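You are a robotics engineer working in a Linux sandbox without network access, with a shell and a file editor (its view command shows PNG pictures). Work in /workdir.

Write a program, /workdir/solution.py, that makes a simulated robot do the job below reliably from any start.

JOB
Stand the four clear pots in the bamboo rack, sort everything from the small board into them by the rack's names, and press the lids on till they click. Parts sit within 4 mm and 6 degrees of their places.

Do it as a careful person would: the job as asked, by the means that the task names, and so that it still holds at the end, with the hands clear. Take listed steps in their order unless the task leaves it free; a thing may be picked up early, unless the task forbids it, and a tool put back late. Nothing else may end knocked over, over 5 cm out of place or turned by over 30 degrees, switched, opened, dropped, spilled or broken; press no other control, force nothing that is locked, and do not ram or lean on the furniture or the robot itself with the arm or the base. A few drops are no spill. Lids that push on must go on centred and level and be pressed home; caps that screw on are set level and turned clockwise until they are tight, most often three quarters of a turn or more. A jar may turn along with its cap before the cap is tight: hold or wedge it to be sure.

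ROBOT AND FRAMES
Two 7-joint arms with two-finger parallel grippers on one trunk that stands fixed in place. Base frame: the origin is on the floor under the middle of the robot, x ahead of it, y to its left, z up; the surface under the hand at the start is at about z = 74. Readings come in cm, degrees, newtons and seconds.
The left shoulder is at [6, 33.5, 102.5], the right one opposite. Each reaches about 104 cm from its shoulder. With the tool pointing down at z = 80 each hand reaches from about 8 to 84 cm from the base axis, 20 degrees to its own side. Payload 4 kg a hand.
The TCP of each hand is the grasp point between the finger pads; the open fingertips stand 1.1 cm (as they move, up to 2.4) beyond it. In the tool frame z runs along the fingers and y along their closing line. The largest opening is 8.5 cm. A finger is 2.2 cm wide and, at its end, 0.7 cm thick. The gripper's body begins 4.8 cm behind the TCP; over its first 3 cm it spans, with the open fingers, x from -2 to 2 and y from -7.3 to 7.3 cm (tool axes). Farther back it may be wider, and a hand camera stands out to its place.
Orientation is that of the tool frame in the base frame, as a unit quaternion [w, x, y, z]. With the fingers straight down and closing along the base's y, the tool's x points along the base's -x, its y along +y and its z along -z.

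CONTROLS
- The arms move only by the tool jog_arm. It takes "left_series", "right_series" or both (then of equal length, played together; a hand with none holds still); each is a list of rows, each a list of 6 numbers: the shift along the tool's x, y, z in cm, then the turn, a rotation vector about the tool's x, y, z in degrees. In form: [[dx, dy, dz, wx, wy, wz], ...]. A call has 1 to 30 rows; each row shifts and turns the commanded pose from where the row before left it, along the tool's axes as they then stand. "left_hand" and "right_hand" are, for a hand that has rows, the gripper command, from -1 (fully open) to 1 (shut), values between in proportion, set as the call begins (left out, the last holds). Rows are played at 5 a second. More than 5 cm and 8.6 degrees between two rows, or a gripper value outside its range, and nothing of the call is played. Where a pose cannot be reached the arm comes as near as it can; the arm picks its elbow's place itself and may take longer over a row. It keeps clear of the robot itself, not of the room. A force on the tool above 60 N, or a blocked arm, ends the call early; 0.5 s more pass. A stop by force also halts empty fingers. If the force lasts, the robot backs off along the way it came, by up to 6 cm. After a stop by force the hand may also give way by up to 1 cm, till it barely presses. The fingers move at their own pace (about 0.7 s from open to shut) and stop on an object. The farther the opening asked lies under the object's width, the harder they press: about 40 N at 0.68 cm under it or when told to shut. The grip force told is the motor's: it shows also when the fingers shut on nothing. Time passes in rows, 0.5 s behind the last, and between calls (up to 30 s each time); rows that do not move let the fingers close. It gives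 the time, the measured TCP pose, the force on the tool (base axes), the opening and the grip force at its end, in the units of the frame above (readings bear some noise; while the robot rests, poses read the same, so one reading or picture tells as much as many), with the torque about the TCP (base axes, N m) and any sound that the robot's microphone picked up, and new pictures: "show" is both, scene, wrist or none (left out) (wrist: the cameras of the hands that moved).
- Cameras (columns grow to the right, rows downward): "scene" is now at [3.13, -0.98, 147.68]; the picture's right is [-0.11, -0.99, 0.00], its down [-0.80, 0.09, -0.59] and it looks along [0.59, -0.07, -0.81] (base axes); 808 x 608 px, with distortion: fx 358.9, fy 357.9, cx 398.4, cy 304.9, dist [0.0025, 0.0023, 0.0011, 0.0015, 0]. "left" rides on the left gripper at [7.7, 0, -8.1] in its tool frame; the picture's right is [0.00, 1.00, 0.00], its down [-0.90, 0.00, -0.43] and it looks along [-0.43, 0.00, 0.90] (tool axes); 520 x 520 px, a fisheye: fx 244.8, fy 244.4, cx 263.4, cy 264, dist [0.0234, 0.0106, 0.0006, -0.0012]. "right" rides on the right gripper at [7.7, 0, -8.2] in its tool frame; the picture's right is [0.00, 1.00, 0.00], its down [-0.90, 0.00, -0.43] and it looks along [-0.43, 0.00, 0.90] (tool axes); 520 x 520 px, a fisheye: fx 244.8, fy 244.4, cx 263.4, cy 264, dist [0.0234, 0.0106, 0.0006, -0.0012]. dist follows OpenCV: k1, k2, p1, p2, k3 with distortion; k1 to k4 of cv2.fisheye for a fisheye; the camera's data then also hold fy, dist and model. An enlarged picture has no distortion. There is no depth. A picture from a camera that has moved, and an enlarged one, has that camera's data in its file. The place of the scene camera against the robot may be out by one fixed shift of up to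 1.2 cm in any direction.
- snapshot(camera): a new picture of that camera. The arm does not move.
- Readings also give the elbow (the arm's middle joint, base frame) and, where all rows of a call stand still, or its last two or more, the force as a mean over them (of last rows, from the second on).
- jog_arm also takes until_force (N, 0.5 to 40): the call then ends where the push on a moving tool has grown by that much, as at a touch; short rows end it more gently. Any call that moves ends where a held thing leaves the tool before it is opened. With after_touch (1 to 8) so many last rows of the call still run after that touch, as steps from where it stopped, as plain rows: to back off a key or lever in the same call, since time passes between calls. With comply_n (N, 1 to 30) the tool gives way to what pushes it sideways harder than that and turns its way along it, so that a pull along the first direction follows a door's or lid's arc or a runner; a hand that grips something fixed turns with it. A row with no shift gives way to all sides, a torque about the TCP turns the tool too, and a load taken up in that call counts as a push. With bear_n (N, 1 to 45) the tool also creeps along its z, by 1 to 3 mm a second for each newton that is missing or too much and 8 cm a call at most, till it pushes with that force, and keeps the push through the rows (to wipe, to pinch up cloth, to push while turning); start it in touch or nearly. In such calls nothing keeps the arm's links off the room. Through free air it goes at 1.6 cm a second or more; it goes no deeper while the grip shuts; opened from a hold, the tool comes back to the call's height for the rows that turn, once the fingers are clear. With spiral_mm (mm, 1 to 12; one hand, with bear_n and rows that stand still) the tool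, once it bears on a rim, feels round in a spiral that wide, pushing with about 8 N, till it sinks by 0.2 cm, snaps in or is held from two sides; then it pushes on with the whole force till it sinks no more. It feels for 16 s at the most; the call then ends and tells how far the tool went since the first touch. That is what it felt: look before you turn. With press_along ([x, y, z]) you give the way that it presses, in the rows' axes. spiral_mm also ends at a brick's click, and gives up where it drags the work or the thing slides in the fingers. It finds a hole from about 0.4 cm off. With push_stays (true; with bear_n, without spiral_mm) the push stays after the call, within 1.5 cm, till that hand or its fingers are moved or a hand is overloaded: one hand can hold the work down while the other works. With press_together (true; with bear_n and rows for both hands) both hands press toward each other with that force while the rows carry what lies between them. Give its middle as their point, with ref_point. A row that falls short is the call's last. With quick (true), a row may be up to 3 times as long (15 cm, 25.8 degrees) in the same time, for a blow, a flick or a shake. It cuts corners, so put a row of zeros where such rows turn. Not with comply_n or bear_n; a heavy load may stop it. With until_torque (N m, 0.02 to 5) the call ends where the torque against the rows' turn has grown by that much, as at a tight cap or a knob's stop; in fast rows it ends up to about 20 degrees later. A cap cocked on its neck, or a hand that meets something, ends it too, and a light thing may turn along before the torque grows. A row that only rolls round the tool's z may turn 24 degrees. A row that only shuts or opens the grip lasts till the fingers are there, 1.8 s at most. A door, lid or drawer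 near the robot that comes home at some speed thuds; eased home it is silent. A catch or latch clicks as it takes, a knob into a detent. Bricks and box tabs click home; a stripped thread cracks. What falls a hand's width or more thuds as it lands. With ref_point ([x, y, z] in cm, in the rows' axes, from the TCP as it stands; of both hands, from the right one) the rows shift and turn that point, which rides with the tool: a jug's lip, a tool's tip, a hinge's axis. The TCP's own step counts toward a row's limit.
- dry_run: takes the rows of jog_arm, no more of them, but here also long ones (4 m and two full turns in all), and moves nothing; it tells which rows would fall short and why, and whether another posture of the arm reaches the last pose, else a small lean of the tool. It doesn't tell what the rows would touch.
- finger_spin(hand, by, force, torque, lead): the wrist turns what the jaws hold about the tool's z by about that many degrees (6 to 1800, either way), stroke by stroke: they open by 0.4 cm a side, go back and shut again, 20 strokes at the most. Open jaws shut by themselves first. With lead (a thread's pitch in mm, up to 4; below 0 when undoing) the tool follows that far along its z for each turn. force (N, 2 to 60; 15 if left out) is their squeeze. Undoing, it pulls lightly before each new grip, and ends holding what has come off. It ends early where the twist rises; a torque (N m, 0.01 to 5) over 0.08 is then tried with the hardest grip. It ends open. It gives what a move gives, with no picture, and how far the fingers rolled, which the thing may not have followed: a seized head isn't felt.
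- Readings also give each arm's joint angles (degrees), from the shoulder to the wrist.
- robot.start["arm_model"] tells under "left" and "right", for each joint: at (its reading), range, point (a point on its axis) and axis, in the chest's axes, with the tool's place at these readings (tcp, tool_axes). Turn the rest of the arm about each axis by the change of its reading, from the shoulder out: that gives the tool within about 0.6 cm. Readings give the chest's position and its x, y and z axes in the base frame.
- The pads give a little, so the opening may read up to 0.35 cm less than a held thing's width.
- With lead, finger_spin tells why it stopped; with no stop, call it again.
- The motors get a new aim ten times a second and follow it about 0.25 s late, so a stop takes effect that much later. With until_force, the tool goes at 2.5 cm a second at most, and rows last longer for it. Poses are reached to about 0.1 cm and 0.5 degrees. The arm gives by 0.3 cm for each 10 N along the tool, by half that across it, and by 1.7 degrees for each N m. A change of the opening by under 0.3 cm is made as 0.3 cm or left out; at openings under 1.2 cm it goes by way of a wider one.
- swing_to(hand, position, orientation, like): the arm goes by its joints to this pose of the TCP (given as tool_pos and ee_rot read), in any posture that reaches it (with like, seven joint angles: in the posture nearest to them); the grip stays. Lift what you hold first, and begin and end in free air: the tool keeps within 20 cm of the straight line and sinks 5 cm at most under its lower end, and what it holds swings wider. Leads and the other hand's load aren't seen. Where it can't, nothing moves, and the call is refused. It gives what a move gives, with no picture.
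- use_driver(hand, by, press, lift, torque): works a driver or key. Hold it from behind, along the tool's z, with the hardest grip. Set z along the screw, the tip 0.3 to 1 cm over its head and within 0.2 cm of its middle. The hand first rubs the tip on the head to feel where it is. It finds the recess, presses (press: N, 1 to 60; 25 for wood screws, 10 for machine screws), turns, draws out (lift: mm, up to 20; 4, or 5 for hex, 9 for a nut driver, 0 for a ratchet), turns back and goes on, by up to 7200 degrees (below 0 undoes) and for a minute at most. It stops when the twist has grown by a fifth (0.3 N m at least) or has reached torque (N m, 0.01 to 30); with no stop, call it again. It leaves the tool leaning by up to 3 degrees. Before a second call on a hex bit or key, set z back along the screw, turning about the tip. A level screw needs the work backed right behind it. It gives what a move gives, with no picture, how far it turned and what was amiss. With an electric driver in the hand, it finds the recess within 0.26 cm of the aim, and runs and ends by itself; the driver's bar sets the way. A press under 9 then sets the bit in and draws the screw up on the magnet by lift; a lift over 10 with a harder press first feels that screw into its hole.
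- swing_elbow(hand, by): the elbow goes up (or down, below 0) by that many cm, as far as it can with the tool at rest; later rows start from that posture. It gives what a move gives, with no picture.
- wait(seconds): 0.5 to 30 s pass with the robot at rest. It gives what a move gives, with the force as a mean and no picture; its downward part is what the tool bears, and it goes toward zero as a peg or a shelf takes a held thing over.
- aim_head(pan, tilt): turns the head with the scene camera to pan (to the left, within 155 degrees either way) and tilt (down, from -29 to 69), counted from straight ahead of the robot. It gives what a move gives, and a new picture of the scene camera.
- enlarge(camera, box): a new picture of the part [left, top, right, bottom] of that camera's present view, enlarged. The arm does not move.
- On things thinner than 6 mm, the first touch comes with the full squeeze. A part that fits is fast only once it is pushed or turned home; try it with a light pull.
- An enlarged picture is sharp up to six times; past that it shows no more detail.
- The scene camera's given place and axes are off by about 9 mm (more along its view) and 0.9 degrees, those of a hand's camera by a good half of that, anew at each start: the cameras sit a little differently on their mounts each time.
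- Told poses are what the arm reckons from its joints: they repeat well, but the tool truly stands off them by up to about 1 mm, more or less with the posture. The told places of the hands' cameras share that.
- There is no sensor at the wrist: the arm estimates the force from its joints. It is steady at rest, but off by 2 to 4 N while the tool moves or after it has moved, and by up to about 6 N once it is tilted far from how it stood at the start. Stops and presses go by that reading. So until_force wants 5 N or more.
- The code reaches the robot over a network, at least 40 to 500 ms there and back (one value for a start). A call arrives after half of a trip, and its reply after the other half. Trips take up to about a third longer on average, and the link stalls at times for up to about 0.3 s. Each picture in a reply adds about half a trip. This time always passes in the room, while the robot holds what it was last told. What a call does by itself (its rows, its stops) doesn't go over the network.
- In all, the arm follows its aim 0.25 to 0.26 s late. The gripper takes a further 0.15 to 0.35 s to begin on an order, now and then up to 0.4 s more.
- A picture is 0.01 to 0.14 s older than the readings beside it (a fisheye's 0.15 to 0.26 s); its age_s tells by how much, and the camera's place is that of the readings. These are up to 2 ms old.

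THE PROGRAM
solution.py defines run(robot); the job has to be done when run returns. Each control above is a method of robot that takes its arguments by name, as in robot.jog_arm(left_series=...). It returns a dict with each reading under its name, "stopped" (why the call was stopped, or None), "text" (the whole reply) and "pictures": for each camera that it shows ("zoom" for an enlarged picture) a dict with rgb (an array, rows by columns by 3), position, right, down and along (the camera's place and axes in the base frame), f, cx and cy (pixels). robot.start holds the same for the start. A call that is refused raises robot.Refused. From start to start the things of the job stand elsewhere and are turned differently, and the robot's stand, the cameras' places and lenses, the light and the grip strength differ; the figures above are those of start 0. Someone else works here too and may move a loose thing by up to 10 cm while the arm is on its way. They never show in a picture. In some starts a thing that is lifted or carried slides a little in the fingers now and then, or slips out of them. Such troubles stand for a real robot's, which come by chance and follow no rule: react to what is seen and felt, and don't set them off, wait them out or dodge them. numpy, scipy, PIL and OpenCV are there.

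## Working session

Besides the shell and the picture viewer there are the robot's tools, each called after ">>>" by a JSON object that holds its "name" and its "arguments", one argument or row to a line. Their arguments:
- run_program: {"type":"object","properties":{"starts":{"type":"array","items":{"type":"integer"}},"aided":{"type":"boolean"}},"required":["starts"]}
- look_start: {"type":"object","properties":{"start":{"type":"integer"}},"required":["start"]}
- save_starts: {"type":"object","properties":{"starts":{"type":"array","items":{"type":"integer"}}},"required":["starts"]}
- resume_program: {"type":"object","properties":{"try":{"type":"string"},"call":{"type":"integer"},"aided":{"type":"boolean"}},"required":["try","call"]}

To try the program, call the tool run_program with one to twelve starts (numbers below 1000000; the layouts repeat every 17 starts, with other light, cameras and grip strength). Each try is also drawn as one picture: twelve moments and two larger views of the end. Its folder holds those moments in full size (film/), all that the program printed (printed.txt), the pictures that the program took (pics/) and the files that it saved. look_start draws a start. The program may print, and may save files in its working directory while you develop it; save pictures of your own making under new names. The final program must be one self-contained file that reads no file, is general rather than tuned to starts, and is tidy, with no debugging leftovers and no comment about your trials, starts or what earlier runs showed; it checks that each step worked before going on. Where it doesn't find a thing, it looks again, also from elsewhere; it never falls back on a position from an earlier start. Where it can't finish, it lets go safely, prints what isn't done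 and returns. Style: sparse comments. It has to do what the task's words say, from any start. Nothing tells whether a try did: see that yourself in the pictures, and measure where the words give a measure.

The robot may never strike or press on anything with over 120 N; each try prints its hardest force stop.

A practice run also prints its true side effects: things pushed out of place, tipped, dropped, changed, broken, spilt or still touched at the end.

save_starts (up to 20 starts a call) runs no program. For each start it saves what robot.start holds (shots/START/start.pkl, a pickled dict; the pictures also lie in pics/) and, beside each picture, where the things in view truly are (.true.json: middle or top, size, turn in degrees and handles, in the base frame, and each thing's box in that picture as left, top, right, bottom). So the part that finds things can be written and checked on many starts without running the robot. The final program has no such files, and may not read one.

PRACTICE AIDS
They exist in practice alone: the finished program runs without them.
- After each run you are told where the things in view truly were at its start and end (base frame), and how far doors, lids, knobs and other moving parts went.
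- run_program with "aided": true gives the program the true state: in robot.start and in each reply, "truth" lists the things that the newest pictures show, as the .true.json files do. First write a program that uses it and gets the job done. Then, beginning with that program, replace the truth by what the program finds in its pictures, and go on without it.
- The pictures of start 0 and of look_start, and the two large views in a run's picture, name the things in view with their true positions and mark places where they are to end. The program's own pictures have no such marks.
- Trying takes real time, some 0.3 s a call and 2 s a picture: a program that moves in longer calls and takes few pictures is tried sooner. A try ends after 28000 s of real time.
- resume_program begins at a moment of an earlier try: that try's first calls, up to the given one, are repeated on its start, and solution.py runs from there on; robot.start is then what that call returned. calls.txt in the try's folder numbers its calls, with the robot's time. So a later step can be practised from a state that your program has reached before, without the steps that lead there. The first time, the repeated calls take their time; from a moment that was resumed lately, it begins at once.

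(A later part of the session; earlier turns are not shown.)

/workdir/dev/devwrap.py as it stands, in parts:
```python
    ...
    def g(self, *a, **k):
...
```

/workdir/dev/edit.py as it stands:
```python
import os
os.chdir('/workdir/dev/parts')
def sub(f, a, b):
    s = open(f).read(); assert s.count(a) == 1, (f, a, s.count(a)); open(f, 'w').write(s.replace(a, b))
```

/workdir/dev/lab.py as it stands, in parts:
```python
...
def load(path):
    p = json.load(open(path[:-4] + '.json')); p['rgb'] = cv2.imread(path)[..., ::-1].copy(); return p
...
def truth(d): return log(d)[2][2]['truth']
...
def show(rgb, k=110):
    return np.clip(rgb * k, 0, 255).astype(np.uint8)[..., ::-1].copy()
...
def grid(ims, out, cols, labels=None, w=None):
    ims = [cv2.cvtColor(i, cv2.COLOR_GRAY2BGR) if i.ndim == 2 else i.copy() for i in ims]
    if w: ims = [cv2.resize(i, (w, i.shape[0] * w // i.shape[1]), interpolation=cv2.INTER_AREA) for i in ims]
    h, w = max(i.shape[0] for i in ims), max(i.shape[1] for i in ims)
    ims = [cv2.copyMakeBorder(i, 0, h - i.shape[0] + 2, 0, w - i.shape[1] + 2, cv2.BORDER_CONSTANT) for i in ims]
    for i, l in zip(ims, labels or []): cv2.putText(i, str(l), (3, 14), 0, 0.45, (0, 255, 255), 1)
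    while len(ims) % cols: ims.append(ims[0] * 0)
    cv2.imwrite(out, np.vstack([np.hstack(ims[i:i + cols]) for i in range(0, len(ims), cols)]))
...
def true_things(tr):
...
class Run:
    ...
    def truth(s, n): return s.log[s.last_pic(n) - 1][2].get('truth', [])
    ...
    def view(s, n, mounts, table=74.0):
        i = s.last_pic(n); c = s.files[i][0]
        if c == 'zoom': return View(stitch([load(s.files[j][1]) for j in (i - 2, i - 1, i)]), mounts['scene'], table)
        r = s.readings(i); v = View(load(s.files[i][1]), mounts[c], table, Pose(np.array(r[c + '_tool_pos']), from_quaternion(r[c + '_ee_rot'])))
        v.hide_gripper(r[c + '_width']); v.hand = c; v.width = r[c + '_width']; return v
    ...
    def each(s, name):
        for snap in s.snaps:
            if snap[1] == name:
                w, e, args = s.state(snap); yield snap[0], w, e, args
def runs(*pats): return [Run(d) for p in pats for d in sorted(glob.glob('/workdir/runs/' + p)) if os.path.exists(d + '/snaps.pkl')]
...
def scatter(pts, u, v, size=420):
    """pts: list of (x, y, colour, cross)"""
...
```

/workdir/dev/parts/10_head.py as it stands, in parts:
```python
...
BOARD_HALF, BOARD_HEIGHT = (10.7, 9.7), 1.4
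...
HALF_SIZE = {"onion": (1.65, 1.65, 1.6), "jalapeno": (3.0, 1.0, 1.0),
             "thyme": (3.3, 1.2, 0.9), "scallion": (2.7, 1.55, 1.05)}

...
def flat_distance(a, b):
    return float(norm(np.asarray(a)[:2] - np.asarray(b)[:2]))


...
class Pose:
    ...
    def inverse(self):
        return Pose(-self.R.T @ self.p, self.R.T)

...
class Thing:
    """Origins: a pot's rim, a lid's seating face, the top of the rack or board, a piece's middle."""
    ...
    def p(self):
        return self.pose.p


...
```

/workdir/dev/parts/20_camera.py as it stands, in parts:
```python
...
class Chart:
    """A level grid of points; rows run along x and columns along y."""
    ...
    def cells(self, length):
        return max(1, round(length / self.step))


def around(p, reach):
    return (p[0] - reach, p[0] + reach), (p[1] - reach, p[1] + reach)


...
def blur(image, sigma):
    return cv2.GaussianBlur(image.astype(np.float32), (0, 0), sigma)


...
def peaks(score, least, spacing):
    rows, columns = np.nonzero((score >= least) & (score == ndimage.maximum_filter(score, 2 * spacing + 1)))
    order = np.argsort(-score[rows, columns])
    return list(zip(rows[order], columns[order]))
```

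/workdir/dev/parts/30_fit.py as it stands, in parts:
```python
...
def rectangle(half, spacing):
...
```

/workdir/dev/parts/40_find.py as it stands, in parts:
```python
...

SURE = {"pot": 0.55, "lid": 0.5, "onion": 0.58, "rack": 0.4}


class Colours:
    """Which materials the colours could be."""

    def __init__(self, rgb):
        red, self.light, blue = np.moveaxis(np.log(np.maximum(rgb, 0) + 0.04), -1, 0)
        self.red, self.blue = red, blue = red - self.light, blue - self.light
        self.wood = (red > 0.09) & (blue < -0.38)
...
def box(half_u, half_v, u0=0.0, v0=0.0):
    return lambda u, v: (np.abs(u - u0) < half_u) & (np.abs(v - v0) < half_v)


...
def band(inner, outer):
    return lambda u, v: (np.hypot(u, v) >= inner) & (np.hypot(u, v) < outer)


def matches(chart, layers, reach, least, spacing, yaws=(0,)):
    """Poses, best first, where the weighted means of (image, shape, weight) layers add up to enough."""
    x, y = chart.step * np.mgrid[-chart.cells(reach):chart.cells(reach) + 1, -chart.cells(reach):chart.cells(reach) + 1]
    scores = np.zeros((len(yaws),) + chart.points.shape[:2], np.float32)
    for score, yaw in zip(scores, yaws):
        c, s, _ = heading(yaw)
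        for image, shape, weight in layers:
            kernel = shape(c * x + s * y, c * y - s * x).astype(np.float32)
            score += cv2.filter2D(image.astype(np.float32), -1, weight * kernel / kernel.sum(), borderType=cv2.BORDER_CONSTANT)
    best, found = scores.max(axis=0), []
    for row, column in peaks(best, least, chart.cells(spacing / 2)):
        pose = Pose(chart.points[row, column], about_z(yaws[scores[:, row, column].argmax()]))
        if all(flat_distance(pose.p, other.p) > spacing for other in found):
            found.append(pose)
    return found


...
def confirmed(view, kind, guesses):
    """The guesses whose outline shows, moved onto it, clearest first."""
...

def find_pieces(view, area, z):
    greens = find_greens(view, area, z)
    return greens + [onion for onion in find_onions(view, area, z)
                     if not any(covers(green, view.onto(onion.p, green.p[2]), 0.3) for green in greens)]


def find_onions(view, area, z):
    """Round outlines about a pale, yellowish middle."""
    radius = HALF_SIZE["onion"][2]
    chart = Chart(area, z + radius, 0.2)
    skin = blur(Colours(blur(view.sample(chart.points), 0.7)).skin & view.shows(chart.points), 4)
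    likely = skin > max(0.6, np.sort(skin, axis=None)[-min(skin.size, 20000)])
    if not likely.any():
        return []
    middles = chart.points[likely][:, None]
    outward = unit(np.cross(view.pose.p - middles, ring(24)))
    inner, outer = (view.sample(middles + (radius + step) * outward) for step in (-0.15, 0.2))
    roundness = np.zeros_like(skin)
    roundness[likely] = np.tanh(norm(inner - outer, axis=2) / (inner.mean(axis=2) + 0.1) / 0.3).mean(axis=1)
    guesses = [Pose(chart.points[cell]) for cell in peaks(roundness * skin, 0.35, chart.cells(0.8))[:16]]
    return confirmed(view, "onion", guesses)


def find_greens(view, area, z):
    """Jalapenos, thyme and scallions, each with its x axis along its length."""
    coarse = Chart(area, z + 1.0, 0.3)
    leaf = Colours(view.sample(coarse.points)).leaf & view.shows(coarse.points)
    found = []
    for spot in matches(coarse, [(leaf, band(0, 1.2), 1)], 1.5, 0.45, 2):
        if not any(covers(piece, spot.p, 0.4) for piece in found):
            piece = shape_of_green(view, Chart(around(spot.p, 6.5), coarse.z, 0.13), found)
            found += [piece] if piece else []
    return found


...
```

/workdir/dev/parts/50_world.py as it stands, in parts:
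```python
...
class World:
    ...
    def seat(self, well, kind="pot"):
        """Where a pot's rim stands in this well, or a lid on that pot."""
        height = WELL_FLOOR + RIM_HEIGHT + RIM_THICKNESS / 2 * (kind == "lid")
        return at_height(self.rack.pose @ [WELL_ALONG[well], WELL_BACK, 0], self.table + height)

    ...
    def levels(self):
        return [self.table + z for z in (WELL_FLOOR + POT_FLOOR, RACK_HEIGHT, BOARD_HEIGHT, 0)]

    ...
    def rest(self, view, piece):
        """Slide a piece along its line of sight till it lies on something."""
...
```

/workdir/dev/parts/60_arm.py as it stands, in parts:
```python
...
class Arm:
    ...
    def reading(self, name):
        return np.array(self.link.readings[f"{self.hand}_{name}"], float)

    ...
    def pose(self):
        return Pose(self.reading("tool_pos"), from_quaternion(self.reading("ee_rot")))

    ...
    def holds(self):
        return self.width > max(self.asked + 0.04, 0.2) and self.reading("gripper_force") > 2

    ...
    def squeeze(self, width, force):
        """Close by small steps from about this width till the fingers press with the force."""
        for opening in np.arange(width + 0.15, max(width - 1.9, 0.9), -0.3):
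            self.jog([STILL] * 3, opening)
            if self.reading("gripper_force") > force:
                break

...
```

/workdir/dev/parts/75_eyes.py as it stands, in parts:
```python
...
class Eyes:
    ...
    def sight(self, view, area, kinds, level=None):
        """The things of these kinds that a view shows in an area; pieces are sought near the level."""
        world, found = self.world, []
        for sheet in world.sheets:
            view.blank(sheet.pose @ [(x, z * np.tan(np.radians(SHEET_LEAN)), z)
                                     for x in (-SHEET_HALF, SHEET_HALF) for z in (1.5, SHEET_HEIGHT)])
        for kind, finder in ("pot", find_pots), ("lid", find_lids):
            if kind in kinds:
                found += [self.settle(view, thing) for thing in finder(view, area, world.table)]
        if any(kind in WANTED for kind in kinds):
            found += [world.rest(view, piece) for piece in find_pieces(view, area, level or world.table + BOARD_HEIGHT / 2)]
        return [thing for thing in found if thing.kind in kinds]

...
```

View /workdir/dev/m0.png

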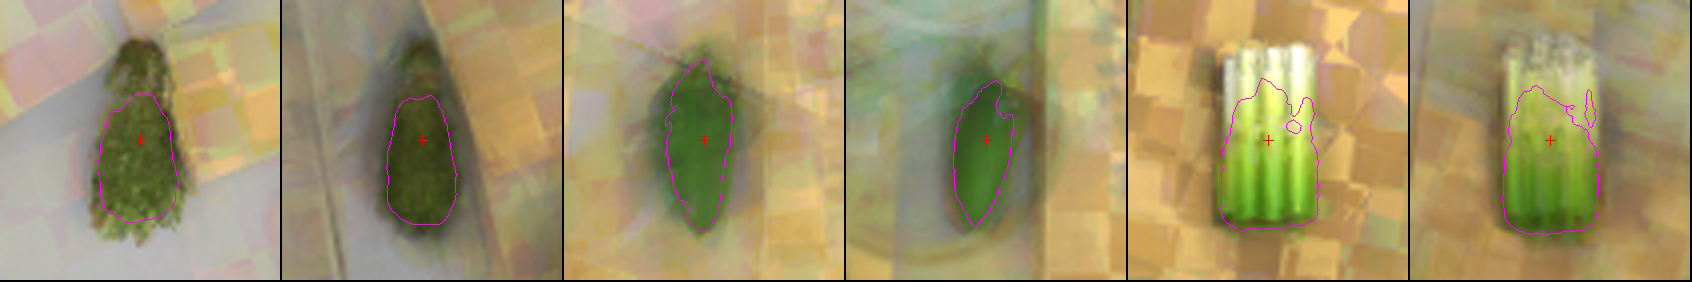

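```bash
cd /workdir/dev; python - <<'EOF'
from edit import *
s=open('40_find.py').read()
s=s[:s.index('def find_greens')]+'''def find_greens(view, area, z, known):
    """Jalapenos, thyme and scallions, each with its x axis along its length."""
    coarse = Chart(area, z + 1.0, 0.3)
    leaf = Colours(view.sample(coarse.points)).leaf & view.shows(coarse.points)
    found = []
    for spot in matches(coarse, [(leaf, band(0, 1.2), 1)], 1.5, 0.45, 2):
        if not any(covers(piece, spot.p, 0.4) for piece in found):
            likely = [thing.kind for thing in known if flat_distance(thing.p, spot.p) < 3]
            found += shape_of_green(view, Chart(around(spot.p, 6.5), coarse.z, 0.13), found, likely)
    return found


def covers(piece, points, margin):
    local = piece.pose.inverse() @ points
    return box(*np.add(HALF_SIZE[piece.kind][:2], margin))(local[..., 0], local[..., 1])


def shape_of_green(view, chart, others, likely):
    """The piece in the middle of a chart, if there is one."""
    colours, spot = Colours(blur(view.sample(chart.points), 0.8)), chart.points.mean(axis=(0, 1))
    free, distance = view.shows(chart.points), norm(chart.points - spot, axis=2)
    for other in others:
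        free &= ~covers(other, chart.points, 0.2)
    leaf = colours.leaf & free
    middle, surround = leaf & (distance < 1.8), free & ~leaf & (np.abs(distance - 4.2) < 0.9)
    if min(middle.sum(), surround.sum()) < 60:
        return []
    lighter = colours.light - np.median(colours.light[surround])
    grain = np.median(np.abs(lighter - blur(lighter, 1.5))[middle])
    traits = np.array([np.percentile(lighter[middle], 75), np.median(colours.red[middle]), min(grain, 0.04)])
    kind = min(GREEN_TRAITS, key=lambda kind: norm((traits - GREEN_TRAITS[kind]) / TRAIT_SPREAD) - 2 * (kind in likely))
    layers = [(leaf, leafy(kind), 1), (leaf, lambda u, v: leafy(kind, 0.7)(u, v) & ~leafy(kind)(u, v), -1)]
    if kind == "scallion":
        stalks = free & (lighter > 0.1) & (colours.blue < -0.08) & ~colours.wood
        layers = [(leaf, box(1.4, 1.5, 1.4), 0.6), (leaf | stalks, leafy(kind), 0.6), layers[1]]
    pieces = [Thing(kind, pose) for pose in matches(chart, layers, 4.2, 0.4, 3, range(0, 360, 5))]
    return [piece for piece in pieces if covers(piece, spot, 0.5)][:1]
'''
s=s.replace('''def find_pieces(view, area, z):
    greens = find_greens(view, area, z)''','''def find_pieces(view, area, z, known):
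    greens = find_greens(view, area, z, known)''')
s=s.replace('''"rack": 0.4}
''','''"rack": 0.4}
# Lightness against the surroundings, redness and grain.
GREEN_TRAITS = {"jalapeno": (-0.38, -0.28, 0.018), "thyme": (-0.42, -0.09, 0.038), "scallion": (0.22, -0.12, 0.038)}
TRAIT_SPREAD = 0.15, 0.06, 0.01
# Places along a piece, and its half width there.
GREEN_SHAPES = {"jalapeno": ((-2.9, -2.4, -1.9, 0, 1.8, 2.9), (0.15, 0.3, 0.95, 1.05, 0.75, 0.25)),
                "thyme": ((-2.8, -1.6, -1.1, 0, 1.9, 2.8), (0.25, 0.25, 0.6, 1.0, 1.2, 0.6)),
                "scallion": ((-2.85, 2.85), (1.55, 1.55))}
''')
s=s.replace('''def matches(chart''','''def leafy(kind, grown=0.0):
    places, widths = GREEN_SHAPES[kind]
    return lambda u, v: (np.abs(v) < np.interp(u, places, widths) + grown) & (np.abs(u) < places[-1] + grown)


def matches(chart''')
open('40_find.py','w').write(s)
sub('75_eyes.py','''            found += [world.rest(view, piece) for piece in find_pieces(view, area, level or world.table + BOARD_HEIGHT / 2)]''','''            pieces = find_pieces(view, area, level or world.table + BOARD_HEIGHT / 2, world.things)
            found += [world.rest(view, piece) for piece in pieces]''')
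EOF
cat > t27.py <<'EOF'
from lab import *
D=pickle.load(open('greens.pkl','rb'))
class V:
    def __init__(s,d): s.rgb=d['rgb'].astype(np.float32); s.ok=np.float32(d['shows'])
    def px(s,p): return ((p[...,1]+6.5)/.13).astype(np.float32),((p[...,0]+6.5)/.13).astype(np.float32)
    def sample(s,p): return cv2.remap(s.rgb,*s.px(p),1)
    def shows(s,p): return cv2.remap(s.ok,*s.px(p),1)>.99
E={}; ims=[];L=[]; last={}
for d in D:
    key=(d['tag'].split()[0],d['kind'],round(d['yaw']))
    if not d['fish']:
        if key in last: continue
        last[key]=1
    elif d['dist']>28: continue
    v=V(d); G=find_greens(v,around((0,0),3.5),-1,[]); g=min(G,key=lambda g:norm(g.p),default=None)
    bad=g is None or g.kind!=d['kind'] or norm(g.p[:2])>float(os.environ.get('TOL',.55))
    if g and g.kind==d['kind']: E.setdefault((d['kind'],d['fish']),[]).append((g.pose.R.T@g.p)[:2])
    if bad:
        im=cv2.resize(show(v.rgb,130),None,fx=2.4,fy=2.4)
        for x in G:
            for q in x.pose@np.vstack([rectangle(HALF_SIZE[x.kind][:2],.4)[0],[[2,0,0],[2.3,0,0],[2.6,0,0]]]): cv2.circle(im,(int((q[1]+6.5)/.13*2.4),int((q[0]+6.5)/.13*2.4)),1,{'j':(0,0,255),'t':(255,0,0),'s':(255,0,255)}[x.kind[0]],-1)
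        ims.append(im);L.append(d['tag']+' '+d['kind'][:3])
for k,e in E.items(): e=np.array(e); print(k,len(e),'median',np.median(e,0),'mad',np.median(np.abs(e-np.median(e,0)),0),'p90',np.percentile(np.abs(e),90,axis=0))
print(len(ims))
if ims: grid(ims[:32],'m0.png',8,L)
EOF
python t27.py
```

```text
('jalapeno', False) 51 median [ 0.18 -0.15] mad [0.18 0.11] p90 [0.53 0.55]
('thyme', False) 28 median [-0.18 -0.03] mad [0.23 0.24] p90 [1.45 0.41]
('scallion', False) 25 median [0.23 0.11] mad [0.27 0.17] p90 [0.68 0.38]
('scallion', True) 39 median [-0.02  0.03] mad [0.34 0.07] p90 [1.72 0.4 ]
('jalapeno', True) 82 median [0.14 0.01] mad [0.11 0.12] p90 [1.02 0.64]
('thyme', True) 45 median [-0.04 -0.09] mad [0.09 0.11] p90 [1.49 0.26]
97
```

View /workdir/dev/m0.png

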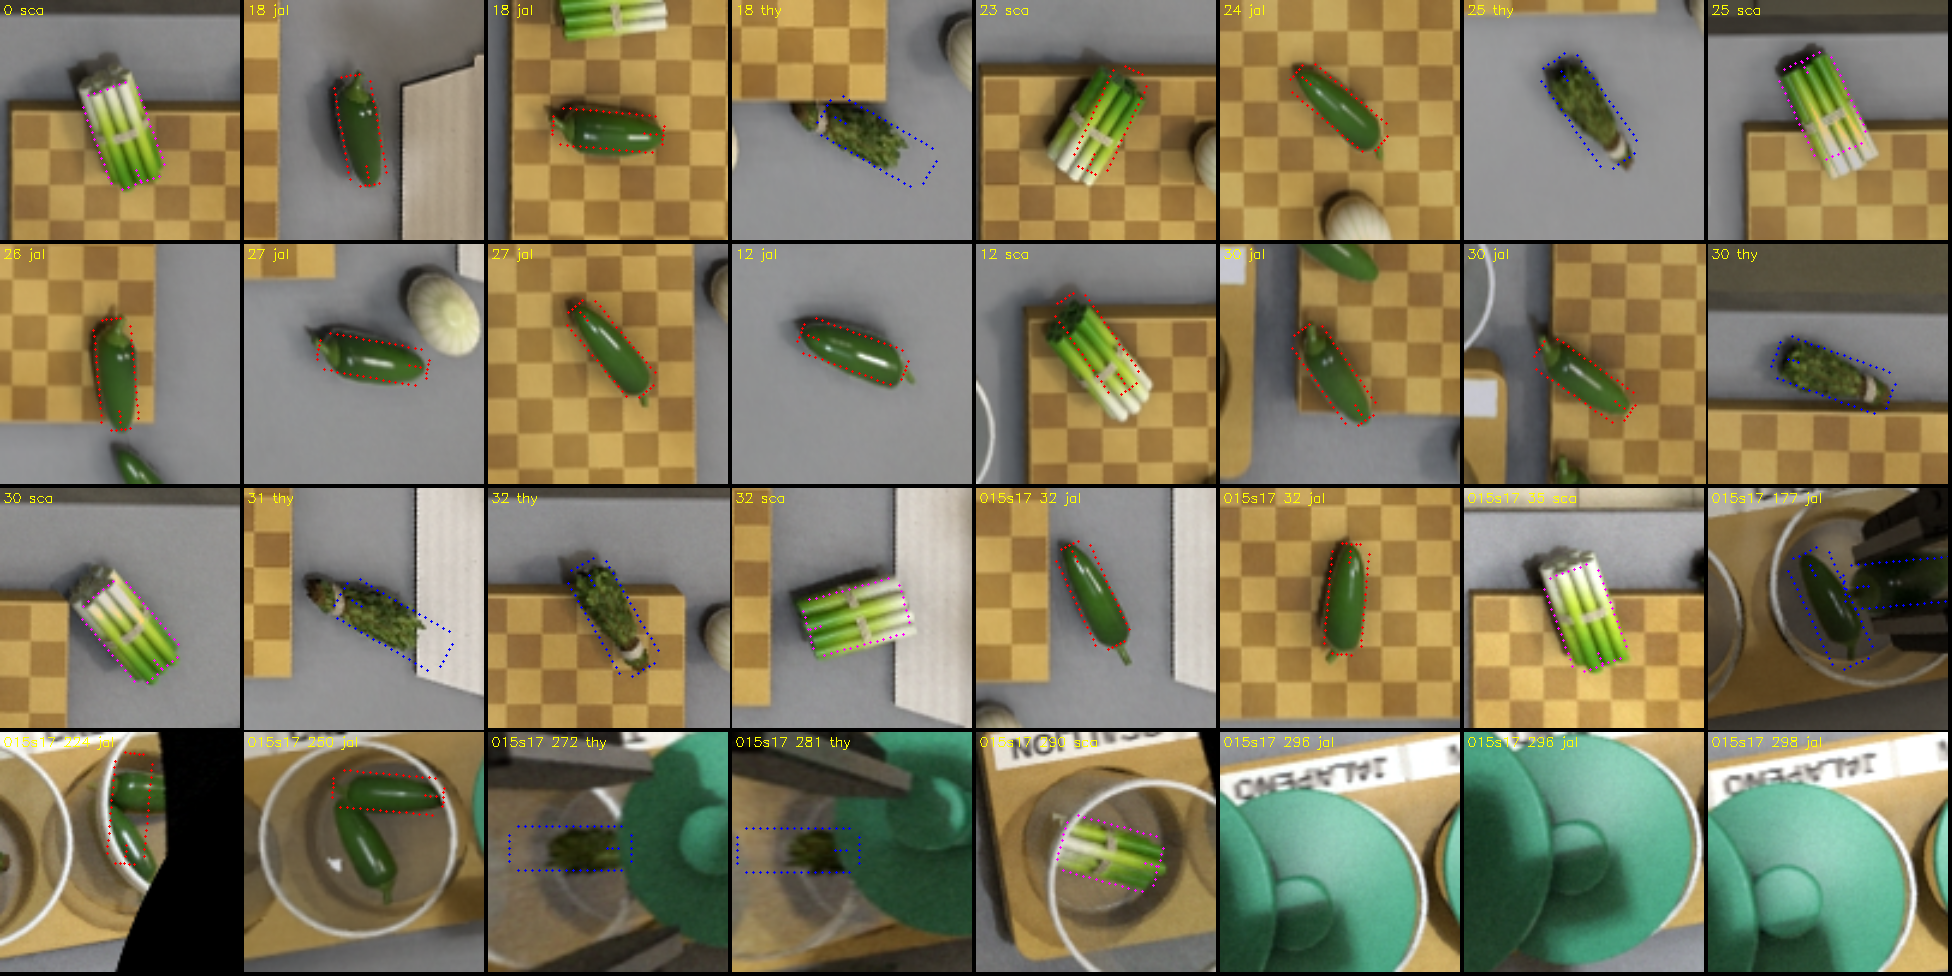

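```bash
cd /workdir/dev; python - <<'EOF'
from edit import *
s=open('40_find.py').read()
s=s[:s.index('    middle, surround = leaf')]+'''    surround = free & ~leaf & (np.abs(distance - 4.2) < 0.9)
    if surround.sum() < 60:
        return []
    lighter = colours.light - np.median(colours.light[surround])
    grain = np.abs(lighter - blur(lighter, 1.5))
    stalks = free & (lighter > 0.1) & (colours.blue < -0.08) & ~colours.wood
    ends = {"thyme": [(np.tanh(grain / 0.06), box(0.6, 0.6, -2), 0.4)], "scallion": [(stalks & ~leaf, box(1.4, 1.5, -1.4), 0.4)]}
    readings = []
    for kind in GREEN_SHAPES:
        layers = [(leaf, leafy(kind), 1), (leaf, lambda u, v: leafy(kind, 0.7)(u, v) & ~leafy(kind)(u, v), -1), *ends.get(kind, [])]
        pieces = [Thing(kind, pose) for pose in matches(chart, layers, 4.2, 0.4, 3, range(0, 360, 5))]
        for piece in [piece for piece in pieces if covers(piece, spot, 0.5)][:1]:
            body = leaf & covers(piece, chart.points, -0.2)
            traits = np.percentile(lighter[body], 75), np.median(colours.red[body]), min(np.median(grain[body]), 0.04)
            readings.append((norm(np.subtract(traits, GREEN_TRAITS[kind]) / TRAIT_SPREAD) - 2 * (kind in likely), piece))
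    return [piece for _, piece in sorted(readings, key=lambda reading: reading[0])[:1]]
'''
open('40_find.py','w').write(s)
EOF
python - <<'EOF'
s=open('/workdir/dev/t27.py').read()
s=s.replace("    v=V(d);","    if Colours(d['rgb'][30:70,30:70].astype(np.float32)).teal.mean()>0.05 or d['shows'][25:75,25:75].mean()<0.97: continue\n    v=V(d);").replace("'TOL',.55","'TOL',.8")
open('/workdir/dev/t27.py','w').write(s)
EOF
time python t27.py
```

```text
('jalapeno', False) 51 median [ 0.18 -0.15] mad [0.18 0.11] p90 [0.53 0.55]
('thyme', False) 28 median [-0.03 -0.09] mad [0.19 0.18] p90 [0.43 0.46]
('scallion', False) 28 median [0.27 0.08] mad [0.25 0.14] p90 [0.63 0.39]
('scallion', True) 34 median [0.32 0.02] mad [0.3  0.05] p90 [0.77 0.22]
('jalapeno', True) 58 median [0.11 0.02] mad [0.1  0.13] p90 [1.14 1.51]
('thyme', True) 40 median [-0.01 -0.12] mad [0.08 0.09] p90 [0.33 0.25]
30
real	2m27.280s
user	2m26.718s
sys	0m0.078s
```

View /workdir/dev/m0.png

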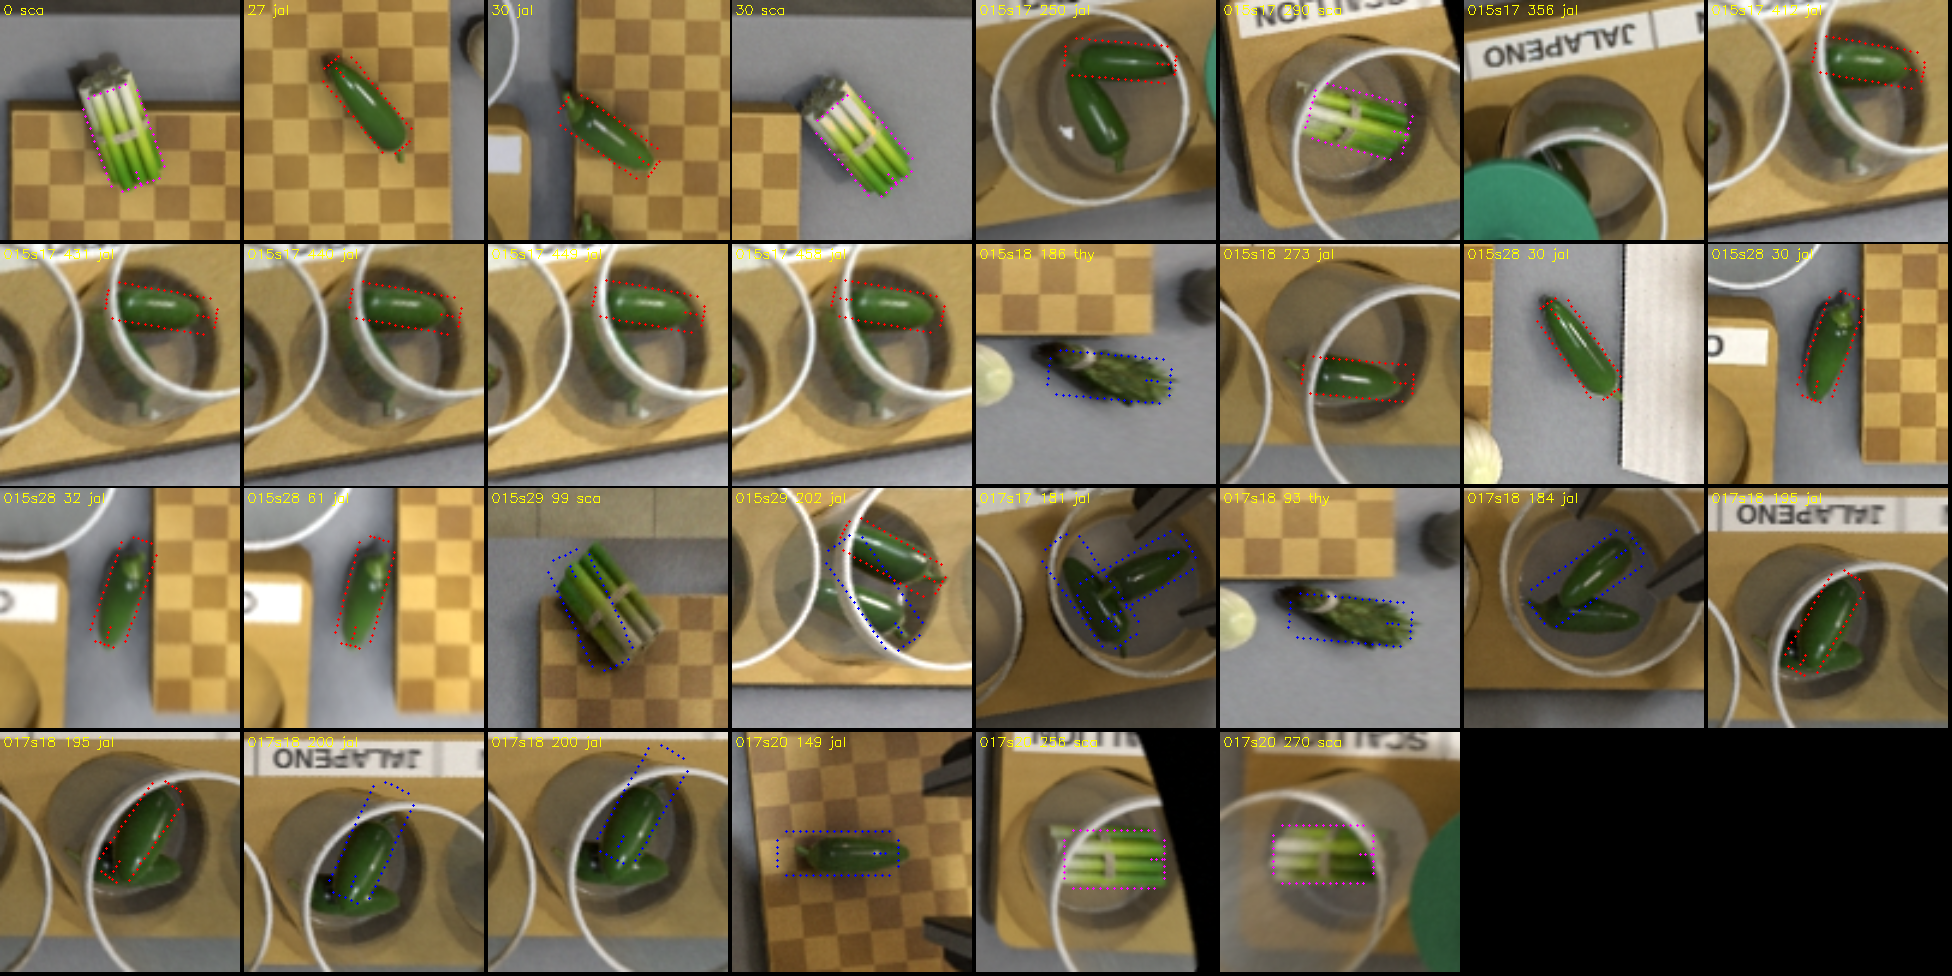

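```bash
cd /workdir/dev; python - <<'EOF'
from edit import *
sub('40_find.py','''            body = leaf & covers(piece, chart.points, -0.2)
            traits = np.percentile(lighter[body], 75), np.median(colours.red[body]), min(np.median(grain[body]), 0.04)
''','''            body = leaf & covers(piece, chart.points, -0.2)
            traits = np.percentile(lighter[body], 80), np.percentile(colours.red[body], 30), np.percentile(grain[body], 30)
            TR.append((kind, traits))
''')
EOF
cat > t28.py <<'EOF'
src=open('t27.py').read(); exec(src[:src.index('E={}')])
TR=[]; F=[]; last={}
for d in D:
    key=(d['tag'].split()[0],d['kind'],round(d['yaw']))
    if not d['fish']:
        if key in last: continue
        last[key]=1
    elif d['dist']>28: continue
    if Colours(d['rgb'][30:70,30:70].astype(np.float32)).teal.mean()>0.05 or d['shows'][25:75,25:75].mean()<0.97: continue
    TR.clear(); shape_of_green(V(d),Chart(around((0,0),6.5),0,.13),[],[])
    F+=[(d['kind'],k,t,d['inpot']) for k,t in TR]
pickle.dump(F,open('tr.pkl','wb'))
C={'jalapeno':(0,0,255),'thyme':(255,0,0),'scallion':(0,160,0)}
grid([scatter([(t[a],t[b],C[k],k!=kk) for k,kk,t,ip in F],a,b,520) for a,b in ((0,1),(1,2),(0,2))],'m0.png',3)
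EOF
python t28.py
```

```text
Traceback (most recent call last):
  File "/workdir/dev/t28.py", line 10, in <module>
    TR.clear(); shape_of_green(V(d),Chart(around((0,0),6.5),0,.13),[],[])
                ~~~~~~~~~~~~~~^^^^^^^^^^^^^^^^^^^^^^^^^^^^^^^^^^^^^^^^^^^
  File "/workdir/dev/parts/40_find.py", line 220, in shape_of_green
    TR.append((kind, traits))
    ^^
NameError: name 'TR' is not defined
```

View /workdir/dev/m0.png

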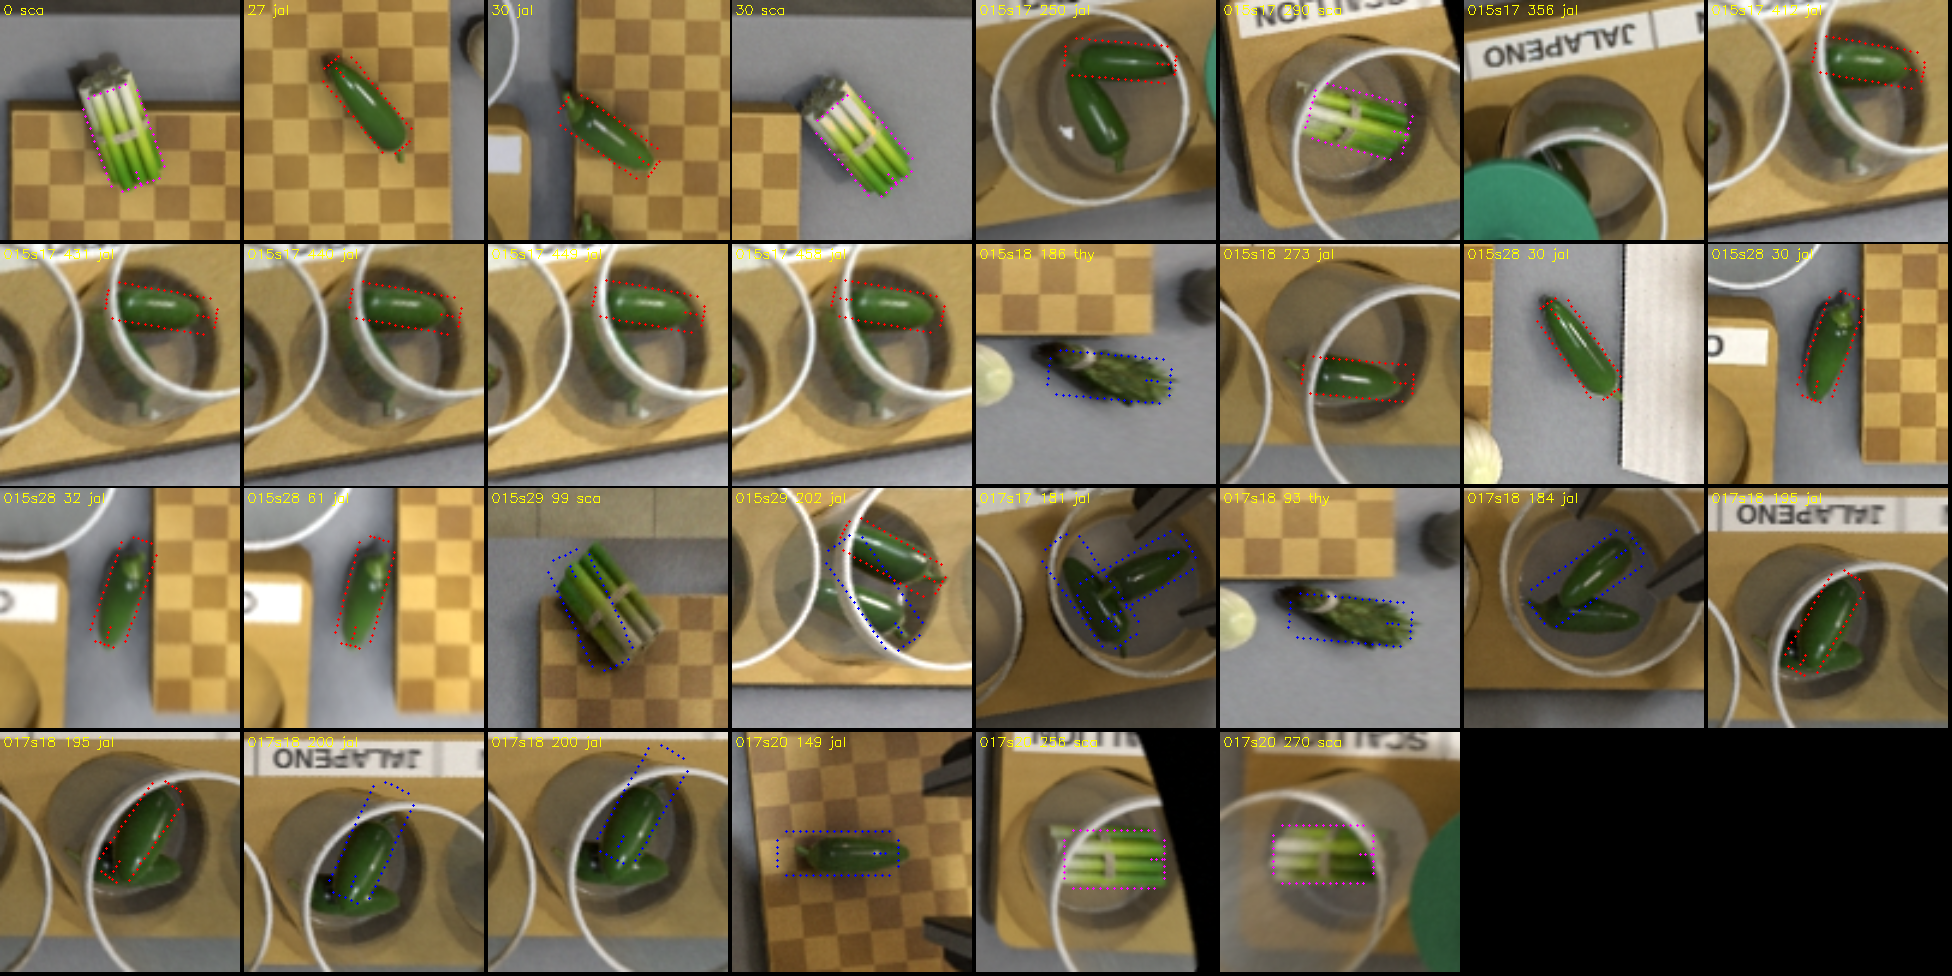

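```bash
cd /workdir/dev; sed -i 's/^TR=\[\]; F/import lab; lab.TR=TR=[]; F/' t28.py; python t28.py && python - <<'EOF'
import pickle, numpy as np
np.set_printoptions(precision=3,suppress=True)
F=pickle.load(open('/workdir/dev/tr.pkl','rb'))
for k in ('jalapeno','thyme','scallion'):
    T=np.array([t for a,b,t,ip in F if a==k]); print(k,len(T)); print(np.percentile(T,[0,3,15,50,85,97,100],axis=0).T)
EOF
```

```text
jalapeno 326
[[-0.655 -0.48  -0.425 -0.346 -0.267 -0.145 -0.059]
 [-0.491 -0.47  -0.461 -0.415 -0.318 -0.23  -0.078]
 [ 0.005  0.007  0.009  0.014  0.017  0.021  0.026]]
thyme 204
[[-0.867 -0.575 -0.522 -0.444 -0.316 -0.192 -0.164]
 [-0.162 -0.156 -0.147 -0.135 -0.096 -0.062 -0.055]
 [ 0.019  0.021  0.026  0.03   0.036  0.04   0.043]]
scallion 188
[[-0.038 -0.012  0.17   0.276  0.366  0.452  0.496]
 [-0.437 -0.4   -0.36  -0.323 -0.254 -0.19  -0.169]
 [ 0.018  0.026  0.03   0.04   0.056  0.063  0.072]]
```

```bash
cd /workdir/dev; python - <<'EOF'
from edit import *
sub('40_find.py','''            traits = np.percentile(lighter[body], 80), np.percentile(colours.red[body], 30), np.percentile(grain[body], 30)
            TR.append((kind, traits))
''','''            traits = np.percentile(lighter[body], 80), np.percentile(colours.red[body], 30), np.percentile(grain[body], 30)
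''')
sub('40_find.py','''    grain = np.abs(lighter - blur(lighter, 1.5))
''','''    grain = np.minimum(np.abs(lighter - blur(lighter, 1.5)), 0.04)
''')
sub('40_find.py','''[(np.tanh(grain / 0.06), box(0.6, 0.6, -2), 0.4)]''','''[(grain, box(0.6, 0.6, -2), 10)]''')
sub('40_find.py','''{"jalapeno": (-0.38, -0.28, 0.018), "thyme": (-0.42, -0.09, 0.038), "scallion": (0.22, -0.12, 0.038)}
TRAIT_SPREAD = 0.15, 0.06, 0.01''','''{"jalapeno": (-0.35, -0.33, 0.014), "thyme": (-0.43, -0.11, 0.03), "scallion": (0.2, -0.29, 0.035)}
TRAIT_SPREAD = 0.15, 0.07, 0.01''')
sub('10_head.py','"thyme": (3.3, 1.2, 0.9), "scallion": (2.7, 1.55, 1.05)','"thyme": (3.0, 1.2, 0.9), "scallion": (2.85, 1.5, 1.05)')
sub('40_find.py','''    return greens + [onion for onion in find_onions(view, area, z)
''','''    lifts = (0, 1.4, 2.8) if view.fisheye else (0,)
    onions = confirmed(view, "onion", [pose for lift in lifts for pose in round_shapes(view, area, z + lift)])
    return greens + [onion for onion in onions
''')
sub('40_find.py','''def find_onions(view, area, z):
    """Round outlines about a pale, yellowish middle."""''','''def round_shapes(view, area, z):
    """Places where an onion's outline runs round a pale, yellowish middle."""''')
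sub('40_find.py','''    guesses = [Pose(chart.points[cell]) for cell in peaks(roundness * skin, 0.35, chart.cells(0.8))[:16]]
    return confirmed(view, "onion", guesses)
''','''    return [Pose(chart.points[cell]) for cell in peaks(roundness * skin, 0.35, chart.cells(0.8))[:16]]
''')
sub('60_arm.py','''            if self.reading("gripper_force") > force:''','''            if self.holds() and self.reading("gripper_force") > force:''')
EOF
cat > t29.py <<'EOF'
# measured onion heights in pots
from lab import *
for r in runs(*sys.argv[1:]):
    for n,w,e,a in r.each('inspect'):
        if a[0]!=0: continue
        v=r.view(n,e.mounts,w.table); s=w.seat(0)
        T=[u for u in true_things(r.truth(n)) if u.kind=='onion' and flat_distance(u.p,s)<5]
        G=[g for g in find_pieces(v,around(s,7),w.levels()[0],[]) if flat_distance(g.p,s)<4]
        print(r.name,n,'true',[str((u.p-s).round(1)) for u in T],'seen',[f'{g.kind[0]}{(g.p-s).round(1)} {g.support[0]:.2f}' for g in G if g.kind=='onion'])
EOF
python t29.py '017*' '015*'; python t27.py
```

```text
017s17 106 true ['[ 2.  -0.  -3.4]'] seen ['o[ 2.  -0.1 -3. ] 0.65']
017s17 121 true ['[ 2.3  0.2 -0.2]', '[ 2.  -0.  -3.4]'] seen ['o[ 2.3  0.1 -0.1] 0.75']
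017s18 106 true ['[ 1.7 -0.9 -3.3]'] seen ['o[ 1.9 -1.1 -3. ] 0.86']
017s18 121 true ['[ 2.2 -1.5 -0.5]', '[ 1.4 -0.6 -3.3]'] seen ['o[ 2.2 -1.7 -0.3] 0.76']
017s20 108 true ['[ 2.3 -1.  -3.3]'] seen ['o[ 2.4 -1.1 -3.2] 0.73']
017s20 123 true ['[-2.   0.6 -3.3]', '[ 2.4 -0.9 -3.3]'] seen ['o[-1.6  0.3 -2.7] 0.81', 'o[ 2.6 -1.2 -2.5] 0.76']
017s20 138 true ['[ 0.4  0.1 -1. ]', '[-2.   0.5 -3.3]', '[ 2.5 -0.9 -3.3]'] seen ['o[ 0.5 -0.1 -0.8] 0.79']
015s17 123 true ['[-1.3  0.6 -3.4]'] seen ['o[-1.4  0.4 -3. ] 0.81']
015s17 137 true ['[ 1.4 -0.8 -3.3]', '[-1.5  0.6 -3.4]'] seen ['o[ 1.3 -1.  -3.3] 0.72', 'o[-1.6  0.4 -3.2] 0.65']
015s17 152 true ['[ 1.4 -1.1 -3.3]', '[ 1.   2.3 -3.2]', '[-1.7  0.5 -3.4]'] seen ['o[ 1.2 -1.3 -3.2] 0.78', 'o[ 0.8  2.2 -3.3] 0.77', 'o[-2.   0.3 -2.8] 0.75']
('jalapeno', False) 51 median [ 0.18 -0.15] mad [0.18 0.11] p90 [0.53 0.55]
('thyme', False) 28 median [-0.08 -0.09] mad [0.18 0.18] p90 [0.43 0.46]
('scallion', False) 28 median [0.27 0.08] mad [0.25 0.14] p90 [0.63 0.39]
('scallion', True) 35 median [0.44 0.02] mad [0.31 0.05] p90 [0.77 0.22]
('jalapeno', True) 60 median [0.13 0.01] mad [0.11 0.13] p90 [1.07 1.  ]
('thyme', True) 40 median [-0.03 -0.14] mad [0.08 0.07] p90 [0.31 0.25]
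27
```

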